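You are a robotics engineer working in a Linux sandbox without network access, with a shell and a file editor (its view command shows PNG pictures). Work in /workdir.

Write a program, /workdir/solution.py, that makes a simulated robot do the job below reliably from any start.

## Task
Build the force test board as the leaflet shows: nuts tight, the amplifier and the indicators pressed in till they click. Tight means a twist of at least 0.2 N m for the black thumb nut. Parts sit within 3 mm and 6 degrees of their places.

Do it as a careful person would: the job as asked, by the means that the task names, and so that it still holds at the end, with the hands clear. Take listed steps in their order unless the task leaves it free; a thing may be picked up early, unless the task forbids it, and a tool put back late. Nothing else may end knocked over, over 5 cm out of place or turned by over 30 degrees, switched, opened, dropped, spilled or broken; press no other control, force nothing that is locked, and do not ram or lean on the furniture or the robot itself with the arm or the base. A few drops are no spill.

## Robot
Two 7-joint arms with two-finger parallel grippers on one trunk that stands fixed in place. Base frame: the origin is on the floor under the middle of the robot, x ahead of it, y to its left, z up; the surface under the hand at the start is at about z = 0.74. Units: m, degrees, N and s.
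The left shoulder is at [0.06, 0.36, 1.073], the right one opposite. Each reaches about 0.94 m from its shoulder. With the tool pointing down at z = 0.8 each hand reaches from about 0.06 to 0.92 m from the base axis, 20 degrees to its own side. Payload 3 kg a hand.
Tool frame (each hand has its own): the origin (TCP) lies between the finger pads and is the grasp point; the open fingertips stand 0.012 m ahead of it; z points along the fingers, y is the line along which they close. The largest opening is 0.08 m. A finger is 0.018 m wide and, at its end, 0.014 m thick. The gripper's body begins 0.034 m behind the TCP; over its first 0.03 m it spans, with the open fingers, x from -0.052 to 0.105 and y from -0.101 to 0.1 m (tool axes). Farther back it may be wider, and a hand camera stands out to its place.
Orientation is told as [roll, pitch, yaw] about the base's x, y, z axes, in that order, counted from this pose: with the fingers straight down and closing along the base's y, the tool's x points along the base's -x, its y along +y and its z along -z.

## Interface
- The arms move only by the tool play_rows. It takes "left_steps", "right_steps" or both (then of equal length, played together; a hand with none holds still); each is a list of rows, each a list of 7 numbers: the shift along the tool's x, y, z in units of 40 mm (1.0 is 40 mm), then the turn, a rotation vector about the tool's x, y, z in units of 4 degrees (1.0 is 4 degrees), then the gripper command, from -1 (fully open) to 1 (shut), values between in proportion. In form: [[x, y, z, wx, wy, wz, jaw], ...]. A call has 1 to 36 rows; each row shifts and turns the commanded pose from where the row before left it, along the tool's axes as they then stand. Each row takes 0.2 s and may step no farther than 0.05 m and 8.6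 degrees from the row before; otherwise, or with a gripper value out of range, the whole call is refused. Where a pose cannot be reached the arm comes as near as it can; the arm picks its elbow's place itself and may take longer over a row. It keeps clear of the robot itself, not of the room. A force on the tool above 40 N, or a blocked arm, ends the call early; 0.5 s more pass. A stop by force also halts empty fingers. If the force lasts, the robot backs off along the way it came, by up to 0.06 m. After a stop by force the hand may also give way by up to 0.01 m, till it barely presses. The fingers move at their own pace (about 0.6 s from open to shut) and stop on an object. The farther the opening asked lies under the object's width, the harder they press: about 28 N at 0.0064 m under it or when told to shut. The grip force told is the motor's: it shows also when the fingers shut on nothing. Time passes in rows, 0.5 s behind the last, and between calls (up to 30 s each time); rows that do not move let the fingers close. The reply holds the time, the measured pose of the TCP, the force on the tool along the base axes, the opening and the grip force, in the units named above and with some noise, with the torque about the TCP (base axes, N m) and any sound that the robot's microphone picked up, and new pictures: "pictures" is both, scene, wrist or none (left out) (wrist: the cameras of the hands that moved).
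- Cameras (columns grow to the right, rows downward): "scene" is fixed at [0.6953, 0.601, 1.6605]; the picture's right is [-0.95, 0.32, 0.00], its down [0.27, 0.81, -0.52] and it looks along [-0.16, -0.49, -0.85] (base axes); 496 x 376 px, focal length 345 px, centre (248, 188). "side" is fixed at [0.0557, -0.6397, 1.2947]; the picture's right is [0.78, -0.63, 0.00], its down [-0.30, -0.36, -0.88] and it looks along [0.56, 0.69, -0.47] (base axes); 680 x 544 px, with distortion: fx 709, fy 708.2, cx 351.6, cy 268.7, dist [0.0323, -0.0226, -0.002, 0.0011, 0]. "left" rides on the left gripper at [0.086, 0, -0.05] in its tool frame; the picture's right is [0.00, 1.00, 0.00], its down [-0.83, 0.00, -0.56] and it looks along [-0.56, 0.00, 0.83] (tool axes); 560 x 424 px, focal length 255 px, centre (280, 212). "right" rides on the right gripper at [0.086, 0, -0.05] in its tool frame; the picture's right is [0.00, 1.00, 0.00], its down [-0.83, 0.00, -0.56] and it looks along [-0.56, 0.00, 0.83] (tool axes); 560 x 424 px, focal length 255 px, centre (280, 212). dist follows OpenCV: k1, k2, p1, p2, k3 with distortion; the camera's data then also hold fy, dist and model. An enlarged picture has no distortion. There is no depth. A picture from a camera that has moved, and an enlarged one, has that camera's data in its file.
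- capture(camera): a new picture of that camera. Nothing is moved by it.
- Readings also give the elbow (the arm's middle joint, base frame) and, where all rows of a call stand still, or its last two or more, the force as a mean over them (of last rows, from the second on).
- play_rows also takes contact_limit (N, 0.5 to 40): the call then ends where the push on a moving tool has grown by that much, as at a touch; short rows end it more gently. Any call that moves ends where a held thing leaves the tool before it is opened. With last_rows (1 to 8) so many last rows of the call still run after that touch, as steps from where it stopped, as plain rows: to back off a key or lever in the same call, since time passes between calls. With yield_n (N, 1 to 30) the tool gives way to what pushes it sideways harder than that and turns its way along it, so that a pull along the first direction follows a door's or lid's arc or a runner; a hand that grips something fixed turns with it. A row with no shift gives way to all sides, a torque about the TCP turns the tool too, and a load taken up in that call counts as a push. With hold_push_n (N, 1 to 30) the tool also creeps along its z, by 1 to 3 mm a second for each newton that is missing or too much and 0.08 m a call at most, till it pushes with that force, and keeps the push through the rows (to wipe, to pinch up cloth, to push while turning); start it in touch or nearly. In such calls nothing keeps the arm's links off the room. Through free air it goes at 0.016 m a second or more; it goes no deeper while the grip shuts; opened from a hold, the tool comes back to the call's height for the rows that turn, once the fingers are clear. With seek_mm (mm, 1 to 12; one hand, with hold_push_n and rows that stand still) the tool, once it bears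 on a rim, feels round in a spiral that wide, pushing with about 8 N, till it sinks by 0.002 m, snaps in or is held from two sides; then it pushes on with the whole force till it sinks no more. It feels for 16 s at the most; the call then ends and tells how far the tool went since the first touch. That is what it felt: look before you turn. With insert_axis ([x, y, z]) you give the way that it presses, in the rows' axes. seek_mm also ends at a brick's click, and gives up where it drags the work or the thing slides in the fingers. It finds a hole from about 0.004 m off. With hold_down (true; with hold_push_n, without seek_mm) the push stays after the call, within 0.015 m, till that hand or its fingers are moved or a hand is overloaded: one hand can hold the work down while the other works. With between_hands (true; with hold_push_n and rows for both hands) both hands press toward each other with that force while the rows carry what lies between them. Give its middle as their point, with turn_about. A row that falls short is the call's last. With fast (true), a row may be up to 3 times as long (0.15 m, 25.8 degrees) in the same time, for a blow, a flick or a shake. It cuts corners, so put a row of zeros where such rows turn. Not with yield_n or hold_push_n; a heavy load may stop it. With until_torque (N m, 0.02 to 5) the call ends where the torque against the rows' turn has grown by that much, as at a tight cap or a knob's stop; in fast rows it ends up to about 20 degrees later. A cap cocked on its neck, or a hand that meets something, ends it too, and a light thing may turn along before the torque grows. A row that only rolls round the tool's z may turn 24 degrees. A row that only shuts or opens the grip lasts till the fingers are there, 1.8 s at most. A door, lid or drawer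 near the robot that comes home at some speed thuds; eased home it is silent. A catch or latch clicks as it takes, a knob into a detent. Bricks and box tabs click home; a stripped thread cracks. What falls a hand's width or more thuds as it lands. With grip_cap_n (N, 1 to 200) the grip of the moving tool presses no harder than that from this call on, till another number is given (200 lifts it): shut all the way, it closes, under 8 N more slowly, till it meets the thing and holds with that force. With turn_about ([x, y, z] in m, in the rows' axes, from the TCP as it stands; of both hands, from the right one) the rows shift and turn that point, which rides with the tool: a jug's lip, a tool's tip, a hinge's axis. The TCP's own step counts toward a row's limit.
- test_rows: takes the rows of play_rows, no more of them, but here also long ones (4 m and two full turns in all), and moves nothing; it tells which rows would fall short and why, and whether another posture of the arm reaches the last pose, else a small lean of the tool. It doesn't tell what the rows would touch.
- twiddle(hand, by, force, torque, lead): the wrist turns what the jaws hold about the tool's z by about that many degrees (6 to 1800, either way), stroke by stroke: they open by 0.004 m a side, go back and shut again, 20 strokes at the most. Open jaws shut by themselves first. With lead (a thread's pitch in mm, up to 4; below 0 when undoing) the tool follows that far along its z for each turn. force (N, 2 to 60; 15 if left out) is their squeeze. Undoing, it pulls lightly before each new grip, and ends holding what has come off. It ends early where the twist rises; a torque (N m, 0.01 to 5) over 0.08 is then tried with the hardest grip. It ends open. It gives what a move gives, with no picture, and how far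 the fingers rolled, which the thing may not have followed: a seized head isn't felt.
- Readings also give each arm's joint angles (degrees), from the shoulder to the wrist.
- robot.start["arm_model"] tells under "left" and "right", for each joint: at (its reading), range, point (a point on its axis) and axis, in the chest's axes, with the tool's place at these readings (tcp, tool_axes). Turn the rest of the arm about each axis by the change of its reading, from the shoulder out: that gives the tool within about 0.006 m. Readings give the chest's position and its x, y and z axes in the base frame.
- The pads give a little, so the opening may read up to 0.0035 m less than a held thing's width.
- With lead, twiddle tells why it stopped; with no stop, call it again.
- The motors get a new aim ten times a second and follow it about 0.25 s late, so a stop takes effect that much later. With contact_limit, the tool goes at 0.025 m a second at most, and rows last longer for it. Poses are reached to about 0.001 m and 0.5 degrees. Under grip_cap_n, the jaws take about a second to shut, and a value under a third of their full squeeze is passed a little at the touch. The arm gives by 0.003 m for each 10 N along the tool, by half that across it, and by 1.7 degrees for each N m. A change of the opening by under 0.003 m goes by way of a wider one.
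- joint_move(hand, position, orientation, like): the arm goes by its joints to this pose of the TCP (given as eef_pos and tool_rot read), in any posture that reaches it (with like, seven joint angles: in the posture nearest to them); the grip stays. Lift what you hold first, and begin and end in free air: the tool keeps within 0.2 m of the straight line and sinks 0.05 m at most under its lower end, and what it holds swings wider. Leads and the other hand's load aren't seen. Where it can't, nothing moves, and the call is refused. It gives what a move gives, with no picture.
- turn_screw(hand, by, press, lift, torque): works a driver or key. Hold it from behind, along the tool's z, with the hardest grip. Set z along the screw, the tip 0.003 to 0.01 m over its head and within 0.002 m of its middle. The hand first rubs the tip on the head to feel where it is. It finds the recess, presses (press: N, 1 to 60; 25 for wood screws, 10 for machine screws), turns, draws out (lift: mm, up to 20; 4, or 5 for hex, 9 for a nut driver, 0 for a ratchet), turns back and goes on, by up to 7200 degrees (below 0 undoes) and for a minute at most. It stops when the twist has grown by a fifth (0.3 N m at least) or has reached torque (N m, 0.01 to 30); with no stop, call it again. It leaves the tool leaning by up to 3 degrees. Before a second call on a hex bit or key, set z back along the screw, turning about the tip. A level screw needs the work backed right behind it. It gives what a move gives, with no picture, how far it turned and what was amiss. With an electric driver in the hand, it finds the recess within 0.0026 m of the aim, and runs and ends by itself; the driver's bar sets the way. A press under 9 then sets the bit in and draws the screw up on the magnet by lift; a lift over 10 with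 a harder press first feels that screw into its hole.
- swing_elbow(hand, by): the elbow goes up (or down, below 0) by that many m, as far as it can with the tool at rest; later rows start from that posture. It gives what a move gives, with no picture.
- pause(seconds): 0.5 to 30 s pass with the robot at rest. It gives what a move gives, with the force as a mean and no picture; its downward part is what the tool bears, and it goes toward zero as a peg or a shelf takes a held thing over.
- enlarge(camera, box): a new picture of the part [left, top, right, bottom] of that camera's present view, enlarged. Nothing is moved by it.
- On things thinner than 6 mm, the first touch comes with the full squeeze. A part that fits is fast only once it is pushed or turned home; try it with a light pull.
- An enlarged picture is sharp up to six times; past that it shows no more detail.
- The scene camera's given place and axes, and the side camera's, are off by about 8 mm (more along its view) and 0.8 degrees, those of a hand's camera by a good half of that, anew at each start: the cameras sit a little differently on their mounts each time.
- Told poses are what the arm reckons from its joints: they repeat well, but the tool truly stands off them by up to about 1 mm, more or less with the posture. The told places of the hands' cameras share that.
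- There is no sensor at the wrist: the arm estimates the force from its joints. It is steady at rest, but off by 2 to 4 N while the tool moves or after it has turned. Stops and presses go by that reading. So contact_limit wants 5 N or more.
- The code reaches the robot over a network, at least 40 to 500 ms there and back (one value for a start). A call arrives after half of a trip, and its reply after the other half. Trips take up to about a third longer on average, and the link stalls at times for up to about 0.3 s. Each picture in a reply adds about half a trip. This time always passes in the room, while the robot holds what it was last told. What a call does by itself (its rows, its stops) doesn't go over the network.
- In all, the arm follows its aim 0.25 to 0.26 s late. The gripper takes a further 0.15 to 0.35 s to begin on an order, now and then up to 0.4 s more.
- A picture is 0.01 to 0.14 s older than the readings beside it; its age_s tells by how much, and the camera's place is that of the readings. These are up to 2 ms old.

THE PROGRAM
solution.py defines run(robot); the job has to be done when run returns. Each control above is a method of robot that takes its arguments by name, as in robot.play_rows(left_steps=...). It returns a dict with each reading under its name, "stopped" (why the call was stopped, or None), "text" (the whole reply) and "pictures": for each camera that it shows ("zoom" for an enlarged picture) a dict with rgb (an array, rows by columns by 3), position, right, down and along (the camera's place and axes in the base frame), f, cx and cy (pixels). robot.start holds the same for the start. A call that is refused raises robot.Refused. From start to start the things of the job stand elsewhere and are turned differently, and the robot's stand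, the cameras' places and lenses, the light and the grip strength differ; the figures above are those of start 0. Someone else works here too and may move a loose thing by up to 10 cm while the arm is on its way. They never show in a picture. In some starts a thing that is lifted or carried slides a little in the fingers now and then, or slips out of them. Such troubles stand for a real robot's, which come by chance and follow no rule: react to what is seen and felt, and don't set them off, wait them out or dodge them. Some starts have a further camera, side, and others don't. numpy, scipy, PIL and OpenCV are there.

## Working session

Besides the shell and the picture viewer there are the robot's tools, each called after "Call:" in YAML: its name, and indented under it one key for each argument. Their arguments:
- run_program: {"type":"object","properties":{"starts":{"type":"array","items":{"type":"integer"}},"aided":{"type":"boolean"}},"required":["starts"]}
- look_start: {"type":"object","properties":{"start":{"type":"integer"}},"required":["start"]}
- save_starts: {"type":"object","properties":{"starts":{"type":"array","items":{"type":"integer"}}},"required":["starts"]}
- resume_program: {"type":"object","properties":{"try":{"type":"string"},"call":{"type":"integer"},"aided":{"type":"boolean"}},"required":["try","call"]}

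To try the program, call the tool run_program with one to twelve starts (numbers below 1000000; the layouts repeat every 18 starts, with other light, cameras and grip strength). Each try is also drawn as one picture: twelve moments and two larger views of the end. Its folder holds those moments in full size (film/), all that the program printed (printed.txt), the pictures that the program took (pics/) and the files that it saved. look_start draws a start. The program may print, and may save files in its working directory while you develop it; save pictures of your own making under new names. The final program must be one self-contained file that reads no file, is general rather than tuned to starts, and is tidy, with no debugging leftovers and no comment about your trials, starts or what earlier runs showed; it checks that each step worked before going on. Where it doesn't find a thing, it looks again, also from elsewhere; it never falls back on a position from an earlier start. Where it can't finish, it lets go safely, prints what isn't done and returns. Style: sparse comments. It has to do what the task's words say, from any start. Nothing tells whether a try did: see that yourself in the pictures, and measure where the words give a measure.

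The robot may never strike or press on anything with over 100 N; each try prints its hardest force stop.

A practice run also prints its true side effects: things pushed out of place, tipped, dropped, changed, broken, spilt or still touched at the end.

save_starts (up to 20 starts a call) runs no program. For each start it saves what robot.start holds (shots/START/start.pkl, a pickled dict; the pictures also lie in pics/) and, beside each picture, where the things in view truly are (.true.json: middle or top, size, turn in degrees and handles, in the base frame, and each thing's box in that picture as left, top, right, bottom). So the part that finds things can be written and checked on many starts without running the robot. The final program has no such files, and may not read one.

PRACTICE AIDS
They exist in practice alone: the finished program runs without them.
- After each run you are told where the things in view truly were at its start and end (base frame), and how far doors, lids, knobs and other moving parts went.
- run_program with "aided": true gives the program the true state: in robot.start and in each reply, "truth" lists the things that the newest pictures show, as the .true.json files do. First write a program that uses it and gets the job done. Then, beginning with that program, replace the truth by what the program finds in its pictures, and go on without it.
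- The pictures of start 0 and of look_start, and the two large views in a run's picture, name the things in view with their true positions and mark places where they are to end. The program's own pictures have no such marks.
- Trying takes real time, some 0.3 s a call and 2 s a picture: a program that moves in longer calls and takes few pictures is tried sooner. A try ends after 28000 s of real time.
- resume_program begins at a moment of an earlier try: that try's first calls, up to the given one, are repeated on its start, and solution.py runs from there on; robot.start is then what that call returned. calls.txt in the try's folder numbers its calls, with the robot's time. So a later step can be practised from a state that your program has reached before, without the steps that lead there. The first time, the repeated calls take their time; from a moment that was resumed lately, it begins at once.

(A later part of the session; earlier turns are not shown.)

```bash
cd /workdir && cat src/c_fit.py src/d_world.py
```

```text
# ---------------------------------------------------------------- fitting shapes to the edges in pictures

class Edges:
    """The sharp edges of a picture, looked up by place and direction."""
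    BINS = 8

    def __init__(self, rgb):
        r, g, b = cv2.split(np.log(rgb.astype(np.float32) + 40))
        xx = xy = yy = 0
        for channel, blur in (((r + g + b) / 3, 1.0), (0.8 * (r - g), 1.4), (0.6 * (b - (r + g) / 2), 1.4)):
            channel = cv2.GaussianBlur(channel, (0, 0), blur)
            gx, gy = (cv2.Scharr(channel, cv2.CV_32F, *d, scale=1 / 32) for d in ((1, 0), (0, 1)))
            xx, xy, yy = xx + gx * gx, xy + gx * gy, yy + gy * gy
        size = np.sqrt((xx + yy) / 2 + np.hypot((xx - yy) / 2, xy))
        way = 0.5 * np.arctan2(2 * xy, xx - yy)
        floor = max(2.0 * float(np.median(size)), 0.006)
        size = np.maximum(size - 0.7 * cv2.GaussianBlur(size, (0, 0), 3), 0)
        gx, gy = (np.int16(np.minimum(size / floor, 300) * 100 * f(way)) for f in (np.cos, np.sin))
        found = cv2.Canny(gx, gy, 100, 180, L2gradient=True)
        _, labels, stats, _ = cv2.connectedComponentsWithStats(found)
        rows, columns = np.nonzero((found > 0) & (stats[:, cv2.CC_STAT_AREA] >= 8)[labels])
        way, peak = way[rows, columns], size[rows, columns]
        self.pixels = np.zeros((len(rows) + 1, 2))
        self.strength = np.append(np.minimum(1, peak / (2.5 * floor)), 0)
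        if len(rows):
            pixels, across = np.stack([columns, rows], 1), np.stack([np.cos(way), np.sin(way)], 1)
            low, high = (ndimage.map_coordinates(size, (pixels + s * across).T[::-1], order=1) for s in (-1, 1))
            offset = np.clip(0.5 * (high - low) / np.maximum(2 * peak - low - high, 1e-6), -0.7, 0.7)
            self.pixels[:-1] = pixels + offset[:, None] * across
        self.nearest = np.full((self.BINS, *size.shape), len(rows), np.min_scalar_type(len(rows)))
        for k in range(self.BINS):
            chosen = np.flatnonzero(np.cos(2 * (way - k * np.pi / self.BINS)) > 0.7)
            if len(chosen):
                blank = np.ones(size.shape, np.uint8)
                blank[rows[chosen], columns[chosen]] = 0
                _, label = cv2.distanceTransformWithLabels(blank, cv2.DIST_L2, 5, labelType=cv2.DIST_LABEL_PIXEL)
                self.nearest[k] = chosen[label - 1]

    def match(self, pixels, across):
        k = np.rint(np.arctan2(across[:, 1], across[:, 0]) * self.BINS / np.pi).astype(int) % self.BINS
        index = self.nearest[k, np.rint(pixels[:, 1]).astype(int), np.rint(pixels[:, 0]).astype(int)]
        return self.pixels[index], self.strength[index]


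Matches = namedtuple("Matches", "which piece lever normal seen miss gap weight strength")


def matches(shape, view, p, R):
    """For each visible piece of the shape at each of the poses, the nearest like edge in the picture."""
    which, piece = shape.visible(np.einsum("nji,nj->ni", R, view.eye.p - p))
    to_eye = (view.eye.R.T @ R)[which]
    lever = np.einsum("nij,nj->ni", to_eye, shape.points[piece])
    point = lever + ((p - view.eye.p) @ view.eye.R)[which]
    pixels = view.centre + view.f * point[:, :2] / np.maximum(point[:, 2:], 1e-3)
    keep = view.inside(pixels, 2)
    keep[keep] = ~view.hidden[tuple(pixels[keep].astype(int).T[::-1])]
    which, piece, to_eye, lever, point, pixels = (a[keep] for a in (which, piece, to_eye, lever, point, pixels))
    smooth, sight = shape.smooth[piece], unit(point)
    way = np.einsum("nij,nj->ni", to_eye, (shape.along + shape.bulge)[piece])
    normal = np.where(smooth[:, None], way - sight * (way * sight).sum(1, keepdims=True), np.cross(sight, way))
    weight = norm(normal)
    normal = unit(normal)
    seen, strength = view.edges.match(pixels, normal)
    gap = (seen - pixels) * point[:, 2:] / view.f
    return Matches(which, piece, lever, normal, seen, (gap * normal[:, :2]).sum(1),
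                   np.maximum(np.hypot(*gap.T) - 0.7 * point[:, 2] / view.f, 0), weight, strength)


def stiffness(shift, spin, frame=np.eye(3)):
    """How firmly a fit keeps to its first pose, from the leeway (mm, degrees) along the frame's axes."""
    leeway = np.concatenate([np.broadcast_to(shift, 3) * MM, np.radians(np.broadcast_to(spin, 3))])
    axes = np.kron(np.eye(2), frame)
    return axes @ np.diag(leeway ** -2.0) @ axes.T


Fit = namedtuple("Fit", "pose score support")


def fit(shape, views, poses, firm, reach=5.0, fine=0.35):
    """Pulls each first pose onto the edges that lie within reach (mm); gives the best fits first."""
    p, R = Pose.stack(poses)
    first_p, first_R = p, R
    widths = np.concatenate([np.geomspace(reach, fine, 9), [fine] * 4]) * MM
    for step, width in enumerate(widths):
        count = len(p)
        normal, pull = np.zeros((count, 6, 6)), np.zeros((count, 6))
        support, total = np.zeros(count), np.full(count, 3.0)
        for view in views:
            m = matches(shape, view, p, R)
            weight = m.weight * m.strength / (1 + (m.gap / width) ** 2) ** 2
            rows = np.hstack([m.normal @ view.eye.R.T, np.cross(m.lever, m.normal) @ view.eye.R.T])
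            gather = sparse.csr_matrix((weight, (m.which, np.arange(len(weight)))), (count, len(weight)))
            normal += (gather @ (rows[:, :, None] * rows[:, None]).reshape(-1, 36)).reshape(-1, 6, 6)
            pull += gather @ (rows * m.miss[:, None])
            support += np.bincount(m.which, weight, count)
            total += np.bincount(m.which, m.weight, count)
        strayed = np.hstack([p - first_p, Rotation.from_matrix(R @ first_R.transpose(0, 2, 1)).as_rotvec()])
        score = support / total
        if step == len(widths) - 1:
            return [Fit(Pose(p[k], R[k]), float(score[k]), float(support[k])) for k in np.argsort(-score)]
        noise = (2 * width) ** 2
        change = np.linalg.solve(normal / noise + firm + stiffness(width / MM * 2, 20),
                                 (pull / noise - strayed @ firm)[..., None])[..., 0]
        p, R = p + change[:, :3], Rotation.from_rotvec(change[:, 3:]).as_matrix() @ R
        if step >= 2:
            keep = np.argsort(-score)[:max(12, int(0.62 * count))]
            p, R, first_p, first_R = p[keep], R[keep], first_p[keep], first_R[keep]


# ---------------------------------------------------------------- finding the panel, truing a camera

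def find_panel(view, top):
    """The panel, known by its pattern of seven holes, if it lies flat with its top near that height."""
    grey = cv2.GaussianBlur(np.log(view.rgb.mean(2, dtype=np.float32) + 20), (0, 0), 0.8)
    disc = cv2.getStructuringElement(cv2.MORPH_ELLIPSE, (19, 19))
    dark = cv2.morphologyEx(grey, cv2.MORPH_BLACKHAT, disc)
    _, _, stats, centres = cv2.connectedComponentsWithStats(np.uint8(dark > 0.35))
    spots = view.on_level(centres[1:], top)
    sizes = np.sqrt(stats[1:, cv2.CC_STAT_AREA]) / [view.scale(spot) for spot in spots]
    spots = spots[(sizes > 3 * MM) & (sizes < 12 * MM)]
    pattern = np.array([(*hole, 0) for hole in STUDS + LAMP_HOLES]) * MM
    span = norm(pattern[1] - pattern[0])
    best = None
    for a, b in itertools.permutations(spots, 2):
        if abs(norm(b - a) / span - 1) < 0.06:
            pose = Pose((a + b) / 2, turn(UP, heading(b - a) - 90))
            misses = norm(pose.map(pattern * norm(b - a) / span)[:, None] - spots).min(1)
            if misses.max() < 3.5 * MM and (best is None or misses.sum() < best[0]):
                best = misses.sum(), pose.shifted((pose.p - view.eye.p) * (span / norm(b - a) - 1) - 4 * MM * UP)


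def edge_pairs(shape, view, pose, spread, steps):
    """The shape's points and the edge pixels that they fall on, if the view shows it near that pose."""
    tries = [pose.shifted(spread * MM * vec(*way)) for way in itertools.product(range(-steps, steps + 1), repeat=3)]
    best = fit(shape, [view], tries, stiffness(3 * spread, spread / 3), reach=spread, fine=0.5)[0]
    m = matches(shape, view, best.pose.p[None], best.pose.R[None])
    good = (m.gap < 0.8 * MM) & (m.strength > 0)
    if best.score < 0.5 or good.sum() < 40:
        return []
    return [(view, shape.points[m.piece[good]], m.seen[good], unit(m.normal[good, :2]))]


def calibrate(views, panel, own_view):
    """The camera's true seat on the hand and the panel's pose, from views of the panel and of the open fingers."""
    def panel_at(x):
        return Pose(panel.p + x[6:9], rotation(x[9] * UP) @ panel.R)

    def misses(x):
        rows = [0.1 * x[:6] / vec(*[5 * MM] * 3, *[0.01] * 3)]
        for view, points, seen, across in pairs:
            view.remount(x[:6])
            pose, trust = (view.tool, 4.0) if view is own_view else (panel_at(x), 1.0)
            rows.append(trust * ((view.project(pose.map(points)) - seen) * across).sum(1) / view.scale(pose.p) / MM)
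        return np.concatenate(rows)

    pairs = [pair for view in views for pair in edge_pairs(PANEL_SHAPE, view, panel, 6, 2)]
    if len(pairs) < 3:
        raise Trouble("the panel shows in too few views")
    x = least_squares(misses, np.zeros(10), loss="soft_l1", f_scale=0.5, x_scale=MM).x
    own_view.remount(x[:6])
    pairs += edge_pairs(OPEN_PADS_SHAPE, own_view, own_view.tool, 2, 1)
    x = least_squares(misses, x, loss="soft_l1", f_scale=0.5, x_scale=MM).x
    if np.percentile(np.abs(misses(x)), 85) > 1.8:
        raise Trouble("the views of the panel don't agree")
    return x[:6], panel_at(x)


# ---------------------------------------------------------------- the kit and the room round it

class Kind:
    """A kind of part; all in mm.

    The fingers hold it on its band of heights, across one of its widths (by the tool's yaw). Over the base its middle
    first meets the board at the height touch, may be let go at entry, and ends at seat, after so much thread.
    """

    def __init__(self, name, shape, tint, band, widths, places, touch, entry, seat, thread=0.0, turns=24, flips=False):
        self.name, self.shape, self.tint, self.band, self.widths = name, shape, tint, band, widths
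        self.seats = [at(x, y, seat) for x, y in places]
        self.touch, self.entry, self.thread = (touch - seat) * MM, (entry - seat) * MM, thread * MM
        self.round, self.flips = turns > 2, flips
        self.radius, self.top = float(norm(shape.points).max()), float(shape.points[:, 2].max())
        spins = np.array([turn(EY, flip) @ turn(UP, 360 / turns * k)
                          for flip in (0, 180)[:1 + flips] for k in range(turns)])
        self.likenesses = Pose(np.zeros((len(spins), 3)), spins)


AMPLIFIER = Kind("amplifier", AMPLIFIER_SHAPE, "green", (-4, 12), {90: 29.5, 0: 51.5}, [(0, 0)], 22, 19, 15.5, turns=2)
DAMPER = Kind("rubber damper", DAMPER_SHAPE, "black", (-4.5, 4.5), {0: 38}, STUDS, 67.5, 52, 6.5, flips=True)
CELL = Kind("load cell", CELL_SHAPE, "blue", (-7.5, 7.5), {0: 34}, STUDS, 70.5, 54, 19.5, flips=True)
SPACER = Kind("brass spacer", SPACER_SHAPE, "brass", (-4.1, 4.1), {0: 24}, STUDS, 67, 52, 32, flips=True)
PANEL = Kind("panel", PANEL_SHAPE, None, (-4, 4), {90: 55, -90: 55}, [(0, 0)], 66.5, 44, 40.5, turns=1)
NUT = Kind("thumb nut", NUT_SHAPE, "black", (-2.6, 6.6), {0: 27.4}, STUDS, 69.5, 61, 51.5, thread=7.5)
GREEN_LAMP = Kind("green indicator", LAMP_SHAPE, "green", (-3.5, 6), {0: 14}, LAMP_HOLES[:1], 55.5, 52.5, 48)
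RED_LAMP = Kind("red indicator", LAMP_SHAPE, "red", (-3.5, 6), {0: 14}, LAMP_HOLES[1:], 55.5, 52.5, 48)
SMALL_KINDS = AMPLIFIER, DAMPER, CELL, SPACER, NUT, GREEN_LAMP, RED_LAMP


def tinted_like(kind):
    return [other for other in (*SMALL_KINDS, PANEL) if other.tint == kind.tint]


class Part(namedtuple("Part", "kind pose score")):
    @property
    def points(self):
        return self.pose.map(self.kind.shape.points)


TABLE_LEVEL, TRAY_LEVEL = -20.5, -10.5
PANEL_REST = at(125, 0, 5.5)
LEAFLET_LEAN = turn(EY, 28.5)
VOXEL, VOXELS = 5 * MM, (130, 281, 60)


def slab(x, y, half_x, half_y, top):
    return np.array([(x + a * half_x, y + b * half_y, top) for a in (-1, 1) for b in (-1, 1)]) * MM


def post(x, y, radius, top):
    return (spokes(12) * radius + vec(x, y, top)) * MM


TRAY_SOLIDS = [slab(45, 0, 130, 389, TRAY_LEVEL), slab(-10, -193.5, 12, 26, -2.5), slab(0, 0, 15, 133, 0),
               *(slab(0, y, 48, 10, 0) for y in (-100, 100)),
               *(slab(125, y, 27, 10, 1.5) for y in (-68, 68)),
               *(post(104.3, -174.4 - 42.6 * k, 10, -0.5) for k in range(5)),
               *(post(-10, y, 3, -5) for y in (-338, -273.5)),
               *(post(x, y, 3, -5) for x in (-5, 100.5) for y in (190, 265, 335))]
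BASE_SOLIDS = [slab(0, 0, 40, 125, 1.5), slab(0, 0, 12, 26, 9.5), *(post(x, y, 4, 62.5) for x, y in STUDS)]


def fences(tray, reach):
    """Walls at both ends of the tray, that far (mm) from its middle."""
    return [tray.map(slab(0, sign * (reach + 150), 450, 150, 230)) for sign in (-1, 1)]


def leaflet_solids(foot):
    steps = np.arange(0, 340, 3)
    return [foot.map(slab(x + 100, 0, 100, 211, z + 2))
            for x, z in zip(steps * LEAFLET_LEAN[0, 2], (steps + 3) * LEAFLET_LEAN[2, 2])]


def skin(x, y, z, spacing):
    """Points on the faces of the box with these ranges (mm)."""
    axes = [np.linspace(*span, int(np.ceil(abs(span[1] - span[0]) / spacing)) + 1) for span in (x, y, z)]
    grid = np.stack(np.meshgrid(*axes, indexing="ij"), -1)
    outside = np.ones(grid.shape[:3], bool)
    outside[1:-1, 1:-1, 1:-1] = False
    return grid[outside] * MM


def finger_points(inner, outer):
    """The room that the fingers sweep between two openings."""
    a, b = inner / 2 / MM, outer / 2 / MM
    one = np.vstack([skin((-9, 9), (a, b + 14.5), (-5.5, 12), 6), skin((-10.5, 10.5), (a + 8, b + 26), (-34, -5.5), 8)])
    return np.vstack([one, one * vec(1, -1, 1)])


PALM_POINTS = skin((-15, 15), (-102, 102), (-40, -34), 14)
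BODY_POINTS = np.vstack([PALM_POINTS, skin((-20, 20), (-102, 102), (-51, -50), 14),
                         skin((-27, 27), (-102, 102), (-112, -66), 18), skin((-53, -30), (-32, 32), (-83, -45), 14),
                         skin((28, 80), (-6, 6), (-95, -76), 14),
                         skin((-12, 12), (-12, 12), (-12, 12), 12) @ turn(EY, -34).T + vec(93, 0, -66) * MM,
                         *((spokes(18) * 48 - z * UP) * MM for z in range(112, 260, 18))])


class Clutter(namedtuple("Clutter", "corner tops distances")):
    """Tall things on a grid of cells: the top of each column, and each cell's distance from them."""

    def columns(self):
        return [slab(0, 0, 2.5, 2.5, 5) + vec(*(self.corner[:2] + VOXEL * cell), self.tops[tuple(cell)])
                for cell in np.argwhere(self.tops)]

    def distance(self, points):
        cells = (np.reshape(points, (-1, 3)) - self.corner) / VOXEL
        inside = np.clip(cells, 0, np.array(self.distances.shape) - 1)
        found = ndimage.map_coordinates(self.distances, inside.T, order=1) + 0.7 * VOXEL * norm(cells - inside)
        return found.reshape(points.shape[:-1])

    def brushed(self):
        """The same if a light touch may sway the things by a few degrees."""
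        return self._replace(distances=self.distances + np.radians(3.5) * VOXEL * np.arange(VOXELS[2]))


class Terrain:
    """The heights of things round the board, on a millimetre grid; clutter adds things with room under them."""

    def __init__(self, corner, height, clutter=None):
        self.corner, self.height, self.clutter, self.widened = corner, height, clutter, {}

    @staticmethod
    def table(board):
        return Terrain(board.p[:2] - vec(0.45, 0.7), np.full((900, 1400), board.p[2] + TABLE_LEVEL * MM, np.float32))

    def plus(self, solids, clutter=None):
        height = self.height.copy()
        for points in solids:
            cells = np.clip(np.rint((points[:, :2] - self.corner) / MM), 0, np.array(height.shape) - 1).astype(np.int32)
            (x0, y0), (x1, y1) = cells.min(0), cells.max(0) + 1
            cover = np.zeros((x1 - x0, y1 - y0), np.float32)
            cv2.fillConvexPoly(cover, cv2.convexHull(np.int32(cells[:, ::-1] - (y0, x0))), float(points[:, 2].max()))
            np.maximum(height[x0:x1, y0:y1], cover, out=height[x0:x1, y0:y1])
        return Terrain(self.corner, height, clutter or self.clutter)

    def shaved(self):
        """The same with less of a margin round things, most so round the tall ones, which are known least well."""
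        low, tall = (cv2.erode(self.height, np.ones((size, size), np.uint8)) for size in (3, 5))
        return Terrain(self.corner, np.where(low > low.min() + 0.1, tall, low) - 0.6 * MM,
                       self.clutter and self.clutter.brushed())

    def holds(self, place):
        """Whether that place lies in the part of the table that the hands work on."""
        return bool(np.all(np.abs(place[:2] - self.corner - vec(0.47, 0.7)) < vec(0.32, 0.56)))

    def above(self, points, margin=0):
        """How far the points lie over the highest thing within that margin (mm) of them."""
        if margin not in self.widened:
            self.widened[margin] = cv2.dilate(self.height, np.ones((2 * margin + 1,) * 2, np.uint8))
        x, y = (np.clip(((points[..., k] - self.corner[k]) / MM + 0.5).astype(np.int32), 0, self.height.shape[k] - 1)
                for k in (0, 1))
        gap = points[..., 2] - self.widened[margin][x, y]
        return np.minimum(gap, self.clutter.distance(points) - margin * MM) if self.clutter else gap

    def gaps(self, poses, points, *margins):
        """For each margin and pose, the least height of these points of the tool over the terrain."""
        gaps = np.empty((len(margins), len(poses.p)))
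        for first in range(0, len(poses.p), 200):
            placed = poses.take(slice(first, first + 200)).map(points)
            gaps[:, first:first + 200] = [self.above(placed, margin).min(1) for margin in margins]
        return gaps

    def crowding(self, poses, fingers):
        """0 for a hand with room round it, more where it is tight, infinite where it would touch."""
        cost = np.full(len(poses.p), np.inf)
        close, wide = self.gaps(poses, fingers, 2, 7) / MM
        free = np.flatnonzero(close > 1.8)
        body_close, body_wide = self.gaps(poses.take(free), BODY_POINTS, 7, 18) / MM
        tight = (0.6 * np.clip(3.5 - close[free], 0, 2) + 0.25 * np.clip(1.8 - wide[free], 0, 5)
                 + 0.2 * np.clip(10 - body_close, 0, 8) + 0.05 * np.clip(12 - body_wide, 0, 25))
        cost[free] = np.where(body_close > 3, tight, np.inf)
        return cost

    def airy(self, poses, points):
        """Whether the tool, with these points beside its body, keeps well away from everything."""
        return self.gaps(poses, np.vstack([points, BODY_POINTS]), 18)[0] > 15 * MM

    def rest(self, shape, pose):
        """That pose, lowered or raised till the shape rests on the terrain."""
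        return pose.shifted(UP * (0.3 * MM - self.above(pose.map(shape.points)).min()))

    def in_sight(self, eye, points):
        """The share of these points that nothing hides from the eye."""
        lines = points[:, None] + np.linspace(0.03, 1, 100)[:, None] * (eye - points)[:, None]
        return float(np.mean(self.above(lines).min(1) > 0))

    def first_hit(self, eye, ray, lift):
        """Where a ray comes down to that height over the terrain."""
        points = eye + np.arange(0.05, 0.8, 2 * MM)[:, None] * ray
        return points[np.argmax(self.above(points) < lift)]
```

```bash
cd /workdir && cat src/e_see.py src/f_plan.py
```

```text
# ---------------------------------------------------------------- finding the parts

LEAFLET_PRINT = np.array([(0, -215, 12), (0, 215, 12), (0, 215, 345), (0, -215, 345)]) * MM
OPEN_FINGERS = finger_points(0.08, 0.08)
PIN_POINTS = np.array([(x, y, z) for x, y in PINS for z in (-7, -9, -11)]) * MM
LEAST_TINT = {"red": 0.25, "green": 0.25, "brass": 0.15, "blue": 0.02, "black": 0.4}


def colour_cast(views, corners):
    """A camera's gains for red, green and blue, from the darkest view of a white face."""
    white = min((np.median(view.rgb[outline(view, corners)], 0) for view in views), key=max)
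    return white / white.mean()


def tint_mask(view, tint, strict=False):
    r, g, b = cv2.split(np.log(np.float32(cv2.GaussianBlur(view.rgb, (0, 0), 0.8) / view.cast) + 12))
    red, blue = r - g, b - (r + g) / 2
    if tint == "black":
        light = (r + g + b) / 3
        dark = (light < np.percentile(light[::4, ::4], 75) - (0.9 if strict else 0.35)) & (np.hypot(red, blue) < 0.3)
        if strict:
            dark &= cv2.morphologyEx(light, cv2.MORPH_BLACKHAT, np.ones((51, 51), np.uint8)) > 0.3
        return dark
    return {"red": red > 0.5, "green": (red < -0.27) & (blue < 0.16),
            "brass": (blue < -0.43) & (np.abs(red - 0.17) < 0.25), "blue": blue > 0.33}[tint]


def outline(view, *clouds, grow=0):
    """The pixels that these convex clouds of points cover."""
    mask = np.zeros(view.rgb.shape[:2], np.uint8)
    for points in clouds:
        pixels = np.clip(view.project(points), -5000, 5000)
        cv2.fillConvexPoly(mask, cv2.convexHull(np.int32(np.rint(pixels))), 1)
    return cv2.dilate(mask, np.ones((2 * grow + 1,) * 2, np.uint8)) > 0


def own_fingers(view):
    return outline(view, *np.split(view.tool.map(OPEN_FINGERS), 2), view.tool.map(PALM_POINTS), grow=4)


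def large_patches(mask):
    _, labels, stats, _ = cv2.connectedComponentsWithStats(np.uint8(mask))
    return mask & (stats[:, cv2.CC_STAT_AREA] > 2600)[labels]


def shows(view, mask, points):
    """Whether the points fall on the picture, and on the mask."""
    pixels = np.rint(view.project(points))
    inside = view.inside(pixels)
    u, v = np.moveaxis(np.where(inside[..., None], pixels, 0).astype(np.int32), -1, 0)
    return inside, inside & mask[v, u]


def find_base(views, near, spread):
    """The board's base if it shows within spread (mm) of that pose, else None."""
    guesses = [near @ at(x, y, 0) for x, y in itertools.product(range(-spread, spread + 1, 6), repeat=2)]
    best = fit(BASE_SHAPE, views, guesses, stiffness((20, 20, 0.3), (0.02, 0.02, 3)), fine=0.8)[0]
    return best.pose if best.score > 0.5 else None


def find_leaflet(views, tray):
    """The middle of the foot of the leaflet, which leans behind the tray; None if it doesn't show."""
    guesses = [tray @ at(x, y, TABLE_LEVEL, turn(UP, yaw) @ LEAFLET_LEAN)
               for x in range(195, 260, 8) for y in range(-110, 111, 10) for yaw in range(-6, 7, 4)]
    best = fit(LEAFLET_SHAPE, views, guesses, stiffness((30, 30, 0.5), (0.3, 0.3, 5)), fine=1.0)[0]
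    return Pose(best.pose.p, best.pose.R @ LEAFLET_LEAN.T) if best.score > 0.5 else None


def coloured_things(view, tray):
    """The large patches whose tint is neither the table's nor the tray's."""
    r, g, b = cv2.split(np.log(cv2.GaussianBlur(np.float32(view.rgb / view.cast), (0, 0), 1.5) + 12))
    tint = np.dstack([r - g, b - (r + g) / 2])
    tint -= np.median(tint[norm(tint) < np.percentile(norm(tint), 40)], 0)
    return large_patches(norm(tint) > np.where(outline(view, tray.map(TRAY_SOLIDS[0]), grow=3), 0.27, 0.09))


def find_clutter(views, tray):
    """The things that stand beyond the tray's ends: the cells that no view shows to be empty."""
    corner = tray.p + vec(-350, -700, TABLE_LEVEL) * MM
    points = corner + VOXEL * np.moveaxis(np.indices(VOXELS), 0, -1)
    _, y, z = np.moveaxis(np.abs(points - tray.p), -1, 0)
    taken, votes = y > 0.4, 2 * ((y > 0.58) & (z < 0.23))
    for view in views:
        seen, coloured = shows(view, coloured_things(view, tray), points[taken])
        hidden = shows(view, own_fingers(view), points[taken])[1]
        votes[taken] += coloured
        taken[taken] = coloured | hidden | ~seen
    taken &= votes > 1
    taken = ndimage.binary_propagation(taken & (z < 0.02), np.ones((3, 3, 3)), taken)
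    outside, inside = (np.maximum(ndimage.distance_transform_edt(cells) - 0.5, 0) for cells in (~taken, taken))
    return Clutter(corner, np.where(taken, points[..., 2], 0).max(2), np.float32(VOXEL * (outside - inside)))


def sightings(view, tint, ground, leaflet):
    """Places where the view shows a patch of that tint, with the patches' sizes."""
    mask = tint_mask(view, tint, strict=True) & ~own_fingers(view)
    mask &= ~outline(view, leaflet.map(LEAFLET_PRINT @ LEAFLET_LEAN.T))
    if tint == "black":
        share = cv2.GaussianBlur(np.float32(mask), (0, 0), 5)
        mask = (share > 0.5) & (share > cv2.dilate(share, np.ones((15, 15), np.uint8)) - 0.08)
    else:
        mask &= ~large_patches(mask)
    _, _, stats, centres = cv2.connectedComponentsWithStats(np.uint8(mask))
    for area, centre in zip(stats[1:, cv2.CC_STAT_AREA], centres[1:]):
        ray = view.rays(centre)
        place = ground.first_hit(view.eye.p, ray, 8 * MM)
        if area >= 10 and view.inside(centre, 6) and ground.holds(place):
            yield place + (tint == "blue") * 12 * MM * square_to(ray, UP), np.sqrt(area) / view.scale(place)


def guesses(kind, pose):
    if kind is PANEL:
        return jostled(pose, 4, 2, 40)
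    tilts = [rotation(way * np.radians(tilt)) for tilt in range(0, 91 if kind.flips else 181, 30)
             for way in spokes(max(1, round(11 * np.sin(np.radians(tilt)))))]
    if kind.round:
        return [Pose(pose.p + 0.45 * kind.radius * way, R) for R in tilts for way in (*spokes(5), 0 * UP)]
    return [Pose(pose.p, R @ turn(UP, yaw)) for R in tilts for yaw in range(0, 180, 22)]


def jostled(pose, shift, spin, count):
    """The pose and some others round it, about that many mm and degrees off."""
    steps = np.random.default_rng(0).normal(size=(count, 2, 3))
    return [pose] + [Pose(pose.p + shift * MM * a, rotation(np.radians(spin) * b) @ pose.R) for a, b in steps]


def squared(kind, pose):
    """The same pose of a round part with its y axis level."""
    return pose @ at(0, 0, 0, turn(UP, heading(pose.R[2]))) if kind.round else pose


def levelled(pose):
    """The nearest pose with one of the axes upright."""
    k = np.argmax(np.abs(pose.R[2]))
    return Pose(pose.p, rotation(swing(pose.R[:, k] * np.sign(pose.R[2, k]), UP)) @ pose.R)


def has_tint(kind, views, pose):
    masks = ((tint_mask(view, kind.tint), outline(view, pose.map(kind.shape.points))) for view in views)
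    return kind is PANEL or any((tinted & covered).sum() > LEAST_TINT[kind.tint] * covered.sum()
                                for tinted, covered in masks)


def turned_over(views, pose):
    """The amplifier's pose with its box turned over if its pins show on the other face, else None."""
    def evidence(pose):
        return sum(int(shows(view, tint_mask(view, tint), pose.map(PIN_POINTS))[1].sum()) * sign
                   for view in views if (view.eye.p - pose.p) @ pose.axis < 0
                   for tint, sign in (("brass", 2), ("green", -1)))

    twin = pose @ at(0, 0, 7.5, turn(EY, 180))
    return twin if evidence(twin) > evidence(pose) + 2 else None


def recognise(kind, views, near, ground):
    """The likeliest pose of such a part lying near that one; its score is 0 if the tint is wrong."""
    def rating(found):
        points = found.pose.map(kind.shape.points)
        heights = ground.above(points) / MM
        if np.median(heights) < -1 or ground.above(points, 2).min() > 20 * MM:
            return 0.0
        return found.score - 0.025 * np.clip(abs(heights.min()) - 2, 0, 6)

    fits = fit(kind.shape, views, guesses(kind, near), stiffness(30, 90), fine=0.45)
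    again = [pose for found in fits[::2] for pose in jostled(found.pose, 1.2, 10, 6)]
    if kind is NUT:
        again += [found.pose @ at(0, 0, 4, turn(EY, 180)) for found in fits]
    best = max(fits + fit(kind.shape, views, again, stiffness(30, 90), reach=2.5, fine=0.45), key=rating)
    pose = kind is AMPLIFIER and turned_over(views, best.pose) or squared(kind, best.pose)
    if angle_apart(levelled(pose).R, pose.R) < 12:
        level = fit(kind.shape, views, [levelled(pose)], stiffness(3, (0.01, 0.01, 5)), reach=2, fine=0.45)[0]
        if level.score > best.score - 0.15:
            resting = ground.rest(kind.shape, level.pose)
            pose = resting if norm(resting.p - level.pose.p) < 4 * MM else level.pose
    return Part(kind, pose, rating(best) * has_tint(kind, views, pose))


def held_pose(kind, view, expected):
    """The pose of a held part: as expected, slid down, or shifted and tipped; None if it doesn't show."""
    across = view.tool.R[:, 1]
    down = square_to(-UP, across)
    aside = np.cross(across, down)
    frame = np.column_stack([aside, across, down])
    pitches = [0] if kind.shape is LAMP_SHAPE else range(-36, 37, 12)
    slid = [expected.shifted(d * MM * down) for d in range(-4, 17, 2)]
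    tipped = [Pose(pose.p + d * MM * aside, turn(across, pitch) @ pose.R)
              for pose in slid[::2] for d in range(-12, 13, 4) for pitch in pitches]
    best = fit(kind.shape, [view], [expected], stiffness((0.7, 0.5, 1.5), (1, 2, 1), frame), reach=2)[0]
    for poses, leeway, good in ((slid, (0.7, 0.5, 2), 0.62), (tipped, (3, 0.5, 3), 0.5)):
        if best.score < good:
            other = fit(kind.shape, [view], poses, stiffness(leeway, (1, 2 + len(pitches), 1), frame), reach=2.5)[0]
            best = other if other.score > best.score + 0.1 else best
    return best.pose if best.score > 0.3 else None


def find_parts(views, ground, hollow, leaflet):
    """All that may be a loose part in these wide views, the likeliest first."""
    hidden, parts = [own_fingers(view) for view in views], []
    for tint in LEAST_TINT:
        seen = [found for view in views for found in sightings(view, tint, ground, leaflet)]
        while seen:
            near = [norm(place - seen[0][0]) < 16 * MM for place, _ in seen]
            place, size = (np.median(column, 0) for column in zip(*itertools.compress(seen, near)))
            seen = [found for found, taken in zip(seen, near) if not taken]
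            good = [view for view, mask in zip(views, hidden) if np.subtract(*np.int8(shows(view, mask, place)))]
            good = [view for view in good if hollow.in_sight(view.eye.p, place[None])] or good
            good = sorted(good, key=lambda view: -view.scale(place))[:4]
            kinds = [kind for kind in SMALL_KINDS
                     if kind.tint == tint and (tint != "green" or kind.round == (size < 24 * MM))]
            parts += [recognise(kind, good, Pose(place, np.eye(3)), ground) for kind in kinds if good]
    return distinct(part for part in parts if part.score > 0.25)


def distinct(parts):
    kept = []
    for part in sorted(parts, key=lambda part: -part.score):
        if all(norm(part.pose.p - other.pose.p) > 1.2 * min(part.kind.radius, other.kind.radius) for other in kept):
            kept.append(part)
    return kept


# ---------------------------------------------------------------- planning

FINGER_GAP = 9 * MM
Grasps = namedtuple("Grasps", "poses widths costs")
Move = namedtuple("Move", "arm hold width source targets rough lift slide")


def tabled(rows):
    poses, widths, costs = zip(*rows)
    return Grasps(Pose.stack(poses), np.array(widths), np.array(costs))


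@lru_cache
def grasps(kind):
    """The tool's poses in the part's frame at which the pads get a fair hold, on its band or from end to end."""
    low, high = kind.band
    line = np.linspace(low - high, high - low, 40)[:, None] / 2 * UP
    slants = [37, 41, 45, 49, 53, 127, 131, 135, 139, 143]
    pitches = {wrap(sign * pitch) for pitch in (0, 10, 20, 30, 60, 75, 90, 105, 120, 150, 165, 180, *slants)
               for sign in (-1, 1) if pitch <= 90 or not kind.flips and kind is not PANEL}
    rows = []
    for (yaw, width), pitch in itertools.product(kind.widths.items(), sorted(pitches)):
        R = tool_axes(yaw, pitch)
        for x, z in itertools.product(range(-8, 9, 2) if abs(pitch) in slants else (-4, 0, 4), np.arange(3, 17, 1.5)):
            local = line @ R + vec(x, 0, z)
            bite = (high - low) * np.mean((np.abs(local[:, 0]) < 8) & (np.abs(local[:, 2] - 3.2) < 8))
            if bite > 3:
                cost = 0.4 * (min(high - low, 10) - min(bite, 10)) + 0.1 * abs(x) + 0.02 * abs(z - 6) + width / 50
                rows.append((Pose(((low + high) / 2 * UP - R @ vec(x, 0, z)) * MM, R), width * MM, cost))
    if kind.round:
        reach = 8.5 if kind.shape is LAMP_SHAPE else kind.widths[0] / 2 + 5
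        for x, z, roll in itertools.product((-4, 0, 4), np.arange(reach, 3, -1.5), (-90, 90)):
            R = turn(EX, roll)
            rows.append((Pose(-R @ vec(x, 0, z) * MM, R), np.ptp(kind.shape.points[:, 2]),
                         1.5 + 0.1 * abs(x) + 0.1 * z))
    return tabled(rows)


def rough_grasps(part):
    """Holds across any outline of the part as it lies; it may turn as the fingers shut."""
    rows = []
    for yaw, pitch, roll in itertools.product(range(0, 360, 10), range(-54, 55, 6), (-20, 0, 20)):
        R = part.pose.R.T @ tool_axes(yaw, pitch) @ turn(EX, roll)
        across = part.kind.shape.points @ R[:, 1]
        width = 3 * MM * np.ceil(np.ptp(across) / (3 * MM) - 0.3)
        for x, z in itertools.product((-5, 0, 5), (5, 10)) if width < 0.07 else ():
            centre = R @ vec(-x * MM, (across.max() + across.min()) / 2, -z * MM)
            rows.append((Pose(centre, R), width, 0.15 * (abs(x) + z) + 0.08 * width / MM))
    return tabled(rows)


def edge_grasps():
    """Holds across the panel that may be off its middle and askew."""
    choices = itertools.product(range(-60, 61, 15), range(-8, 9, 2), (-90, 90), np.arange(6, 13.1, 0.5))
    return tabled((at(0, y, 0, turn(EY, roll) @ tool_axes(yaw)) @ at(0, 0, -z), PANEL.widths[yaw] * MM,
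                   abs(y) / 50 + abs(roll) / 3 + z) for y, roll, yaw, z in choices if z + abs(roll) / 2 <= 13)


def alike(kind, poses):
    """All the poses in which such a part looks as in these."""
    both = Pose.stack(poses).take(np.s_[:, None]) @ kind.likenesses
    return Pose(both.p.reshape(-1, 3), both.R.reshape(-1, 3, 3))


def awkwardness(arms, terrain, poses, options):
    """For each arm, each of the part's poses and each grasp, what speaks against having the hand there."""
    tools = poses.take(np.s_[:, None]) @ options.poses
    costs = np.full((len(arms), *tools.p.shape[:2]), np.inf)
    for width in set(options.widths):
        chosen = (options.widths == width) & (tools.axis[..., 2] < -0.5) & (np.abs(tools.R[..., 2, 1]) < 0.55)
        strains = np.array([arm.strain(tools.take(chosen), terrain) for arm in arms])
        reached = np.isfinite(strains).any(0)
        chosen[chosen] = reached
        fingers = finger_points(width, width + FINGER_GAP)
        costs[:, chosen] = strains[:, reached] + terrain.crowding(tools.take(chosen), fingers)
    return costs + 2.5 * (1 + tools.axis[..., 2]) + 0.5 * tools.R[..., 2, 1] ** 2


def hub_of(tray):
    return tray.p - 0.05 * EX


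def free_spots(terrain, tray):
    """Free ground on the table and on the tray, as near the robot's middle as may be."""
    spots = []
    for x, level, ys in ((-160, TABLE_LEVEL, range(-330, 331, 30)),
                         (-50, TRAY_LEVEL, (*range(-350, -170, 15), *range(180, 360, 15)))):
        free = [spot for spot in tray.map([vec(x, y, level) * MM for y in ys]) if terrain.above(spot, 35) > -MM]
        spots += sorted(free, key=lambda spot: abs(spot[1]))[:1]
    return spots


def resting_places(kind, terrain, tray):
    """Poses in which a part can be laid down on the way, upright or on its side."""
    return [terrain.rest(kind.shape, Pose(spot, turn(UP, yaw) @ turn(EY, tilt)))
            for spot, tilt, yaw in itertools.product(free_spots(terrain, tray), (0, 90), range(0, 360, 30))
            if (not kind.flips and kind is not PANEL if tilt else yaw == 0 or not kind.round)]


def straight_up(tool):
    return 0.04 * square_to(UP, tool.R[:, 1])


def way_out(terrain, hollow, tool, fingers, hub):
    """A lift from that grasp and a slide toward the hub that bring the hand from under any overhang, or None."""
    steps = np.linspace(0.125, 1, 8)[:, None]
    for far, lean in itertools.product(np.arange(0, 0.17, 0.02), (0, 20, -20, 40, -40)):
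        lift, slide = turn(tool.R[:, 1], lean) @ straight_up(tool), far * unit((hub - tool.p) * vec(1, 1, 0))
        poses = Pose.stack([tool.shifted(by) for by in (*steps * lift, *lift + steps * slide)])
        if (np.isfinite(terrain.crowding(poses.take([-1]), fingers)).all()
                and np.isfinite(hollow.crowding(poses, fingers)).all()):
            return lift, slide
    return None


def plan_shift(arms, terrain, hollow, tray, part, shaves):
    """A way to take the part to free ground anyhow, or None; the margins may be shaved so many times for it."""
    if part.kind is PANEL:
        options, rest = edge_grasps(), tray @ PANEL_REST
        targets = [Pose(rest.p, turn(UP, yaw) @ rest.R) for yaw in (0, 180) if norm(part.pose.p - rest.p) > 0.02]
    else:
        options = rough_grasps(part)
        targets = [terrain.rest(part.kind.shape, Pose(spot, turn(UP, yaw) @ part.pose.R))
                   for spot in free_spots(terrain, tray)[:1] for yaw in (0, 90, 180, 270)]
    for _ in range(1 + shaves if targets else 0):
        total = awkwardness(arms, hollow, Pose.stack([part.pose]), options)[:, 0] + options.costs
        for a, g in zip(*np.unravel_index(np.argsort(total, None)[:200], total.shape)):
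            hold, width = options.poses.take(g), options.widths[g]
            if np.isfinite(total[a, g] + arms[a].strain(Pose.stack(targets) @ hold, terrain).min()):
                way = way_out(terrain, hollow, part.pose @ hold, finger_points(width, width + FINGER_GAP), hub_of(tray))
                if way:
                    return Move(arms[a], hold, width, part.pose, targets, True, *way)
        terrain, hollow = terrain.shaved(), hollow.shaved()
    return None


def has_room(arms, terrain, kind, goals):
    return np.isfinite(awkwardness(arms, terrain, alike(kind, goals), grasps(kind))).any()


def plan_move(arms, terrain, tray, part, goals):
    """The best way to bring the part to one of the goals, or else to a resting place on the way, or None."""
    kind, options = part.kind, grasps(part.kind)
    sources = alike(kind, [part.pose])
    picks = awkwardness(arms, terrain, sources, options)
    picks += np.array([0.5 * arm.parked + 0.15 * arm.travel_time(sources.take(np.s_[:, None]) @ options.poses)
                       for arm in arms])
    start = picks.min(1) + options.costs
    finish = awkwardness(arms, terrain, alike(kind, goals), options).min(1)
    total, targets = start + finish, goals
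    if total.min() > 12 and np.isfinite(start.min() + finish.min()):
        places = resting_places(kind, terrain, tray)
        drops = [[place, terrain.rest(kind.shape, place @ at(0, 0, 0, turn(EY, 10)))][:1 + (place.axis[2] < 0.5)]
                 for place in places]
        ups = [awkwardness(arms, terrain, alike(kind, [place]), options).min(1) + options.costs + 4 for place in places]
        downs = [awkwardness(arms, terrain, alike(kind, poses), options).min(1) for poses in drops]
        onward = [(up + finish).min() for up in ups]
        onward = [min(direct, *((up + down).min() + rest for down, rest in zip(downs, onward)))
                  for up, direct in zip(ups, onward)]
        for poses, down, rest in zip(drops, downs, onward):
            if (start + down).min() + rest < total.min():
                total, targets = start + down + rest, poses
    if not np.isfinite(total.min()):
        return None
    a, g = np.unravel_index(total.argmin(), total.shape)
    source, hold = sources.take(picks[a, :, g].argmin()), options.poses.take(g)
    return Move(arms[a], hold, options.widths[g], source, targets, False, straight_up(source @ hold), np.zeros(3))


def plan_release(move, terrain, kind, targets, most):
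    """The held part's best pose on a target, the lift (at best up to most) that the hand needs, and which target."""
    parts = Pose.stack(targets) if move.rough else alike(kind, targets)
    tools, fingers = parts @ move.hold, finger_points(move.width, move.width + FINGER_GAP)
    costs, lifts = np.full(len(tools.p), np.inf), np.zeros(len(tools.p))
    for lift in np.arange(most + 6 * MM, -1e-6, -MM):
        crowding = (terrain.crowding(tools.shifted(lift * UP), fingers)
                    + 2 * lift / most + 1.5 * max(lift - most, 0) / MM)
        lifts[crowding < costs + 0.3] = lift
        costs = np.minimum(costs, crowding)
    costs += (move.arm.strain(tools, terrain, limit=1.2) + 0.3 * move.arm.travel_time(tools)
              + 2.5 * (1 + tools.axis[:, 2]))
    best = np.argmin(costs)
    if not np.isfinite(costs[best]):
        raise Trouble(f"no room to let go of the {kind.name} as it is held")
    return parts.take(best), lifts[best], best * len(targets) // len(costs)


def plan_way(arm, terrain, goal, points, hub):
    """Corners of the shortest free way to the goal for the tool with these points; it may swerve toward the hub."""
    def corners(pose, z):
        raised = pose.at_height(max(z, pose.p[2]))
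        return [[raised], [raised, raised.shifted(0.08 * unit((hub - pose.p) * vec(1, 1, 0)))]]

    low = min(arm.aim.p[2], goal.p[2])
    ways = [(z + 0.05 * len(out + back), out + back[::-1]) for z in np.arange(low, max(low, 1.1) + 0.01, 0.02)
            for out in corners(arm.aim, z) for back in corners(goal, z)]
    free = []
    for _, way in sorted(ways, key=lambda entry: entry[0]):
        poses = Pose.stack([pose for a, b in zip(way, way[1:]) for pose in arm.between(a, b, 0.015, 6)])
        close, wide = terrain.gaps(poses, np.vstack([points, BODY_POINTS]), 7, 18)
        ends = np.minimum(norm((poses.p - arm.aim.p)[:, :2]), norm((poses.p - goal.p)[:, :2])) < 0.04
        if (close > 10 * MM).all() and ((wide > 15 * MM) | ends).all():
            if np.isfinite(arm.strain(poses, terrain)).all():
                return way + [goal]
            free.append(way)
    if not free:
        raise Trouble("no free way for the hand")
    return free[0] + [goal]


def viewpoints(arm, terrain, hollow, points, distance, count, turned=False):
    """Tool poses that show the points from several sides; turned ones also differ in how the hand is turned."""
    centre = points.mean(0)
    axes = np.array([tool_axes(yaw, pitch) for yaw in range(0, 360, 15) for pitch in range(-20, 41, 10)])
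    spots = np.array(list(itertools.product(np.linspace(-0.7, 0.7, 7), (-0.5, -0.2, 0.08), [1])))
    rays = (unit(spots) @ CAMERA.R.T @ axes.swapaxes(1, 2)).reshape(-1, 3)
    R, off_axis = np.repeat(axes, len(spots), 0), np.tile(norm(np.abs(spots[:, :2]) - (0.3, 0.15)), len(axes))
    for away in (distance, 1.25 * distance, 1.5 * distance):
        tools = Pose(centre - away * rays - R @ CAMERA.p, R)
        local = (tools @ CAMERA).inverse().map(points)
        pixels = PICTURE_SIZE / 2 + arm.focal * local[..., :2] / local[..., 2:]
        sight = centre - np.linspace(0.035, away, 20)[:, None] * rays[:, None]
        cost = arm.strain(tools, terrain) + 2 * off_axis ** 2 + ((angle(rays, -UP) - 33) / 18) ** 2
        good = np.flatnonzero(np.isfinite(cost) & ((pixels > 15) & (pixels < (545, 282))).all((1, 2))
                              & (hollow.above(sight, 7).min(1) > 0) & (tools.p[:, 2] < 1.08))
        good = good[terrain.airy(tools.take(good), OPEN_FINGERS)]
        if len(good) and angle(rays[good], rays[good].mean(0)).max() > 20:
            break
    if not len(good):
        raise Trouble("no place to look from")
    tools, rays, cost = tools.take(good), rays[good], cost[good]
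    chosen = [np.argmin(cost + 0.4 * arm.travel_time(tools))]
    while len(chosen) < count:
        apart = np.min([angle(rays, rays[k]) for k in chosen], 0)
        twist = np.min([angle_apart(tools.R, tools.R[k]) + angle(tools.axis, tools.axis[k]) for k in chosen], 0)
        chosen.append(np.argmin(cost + 0.3 * np.maximum(40 - apart, 0)
                                + (-0.05 if turned else 0.06) * np.minimum(twist, 110)))
    return [tools.take(k) for k in chosen]
```

```bash
cd /workdir && cp solution.py tmp/final_035.py && md5sum solution.py && grep -nE "open\(|pickle|truth|imwrite|import os" solution.py
```

```text
6d3b09a7ae1ec8e6106063fd54706a97  solution.py
```

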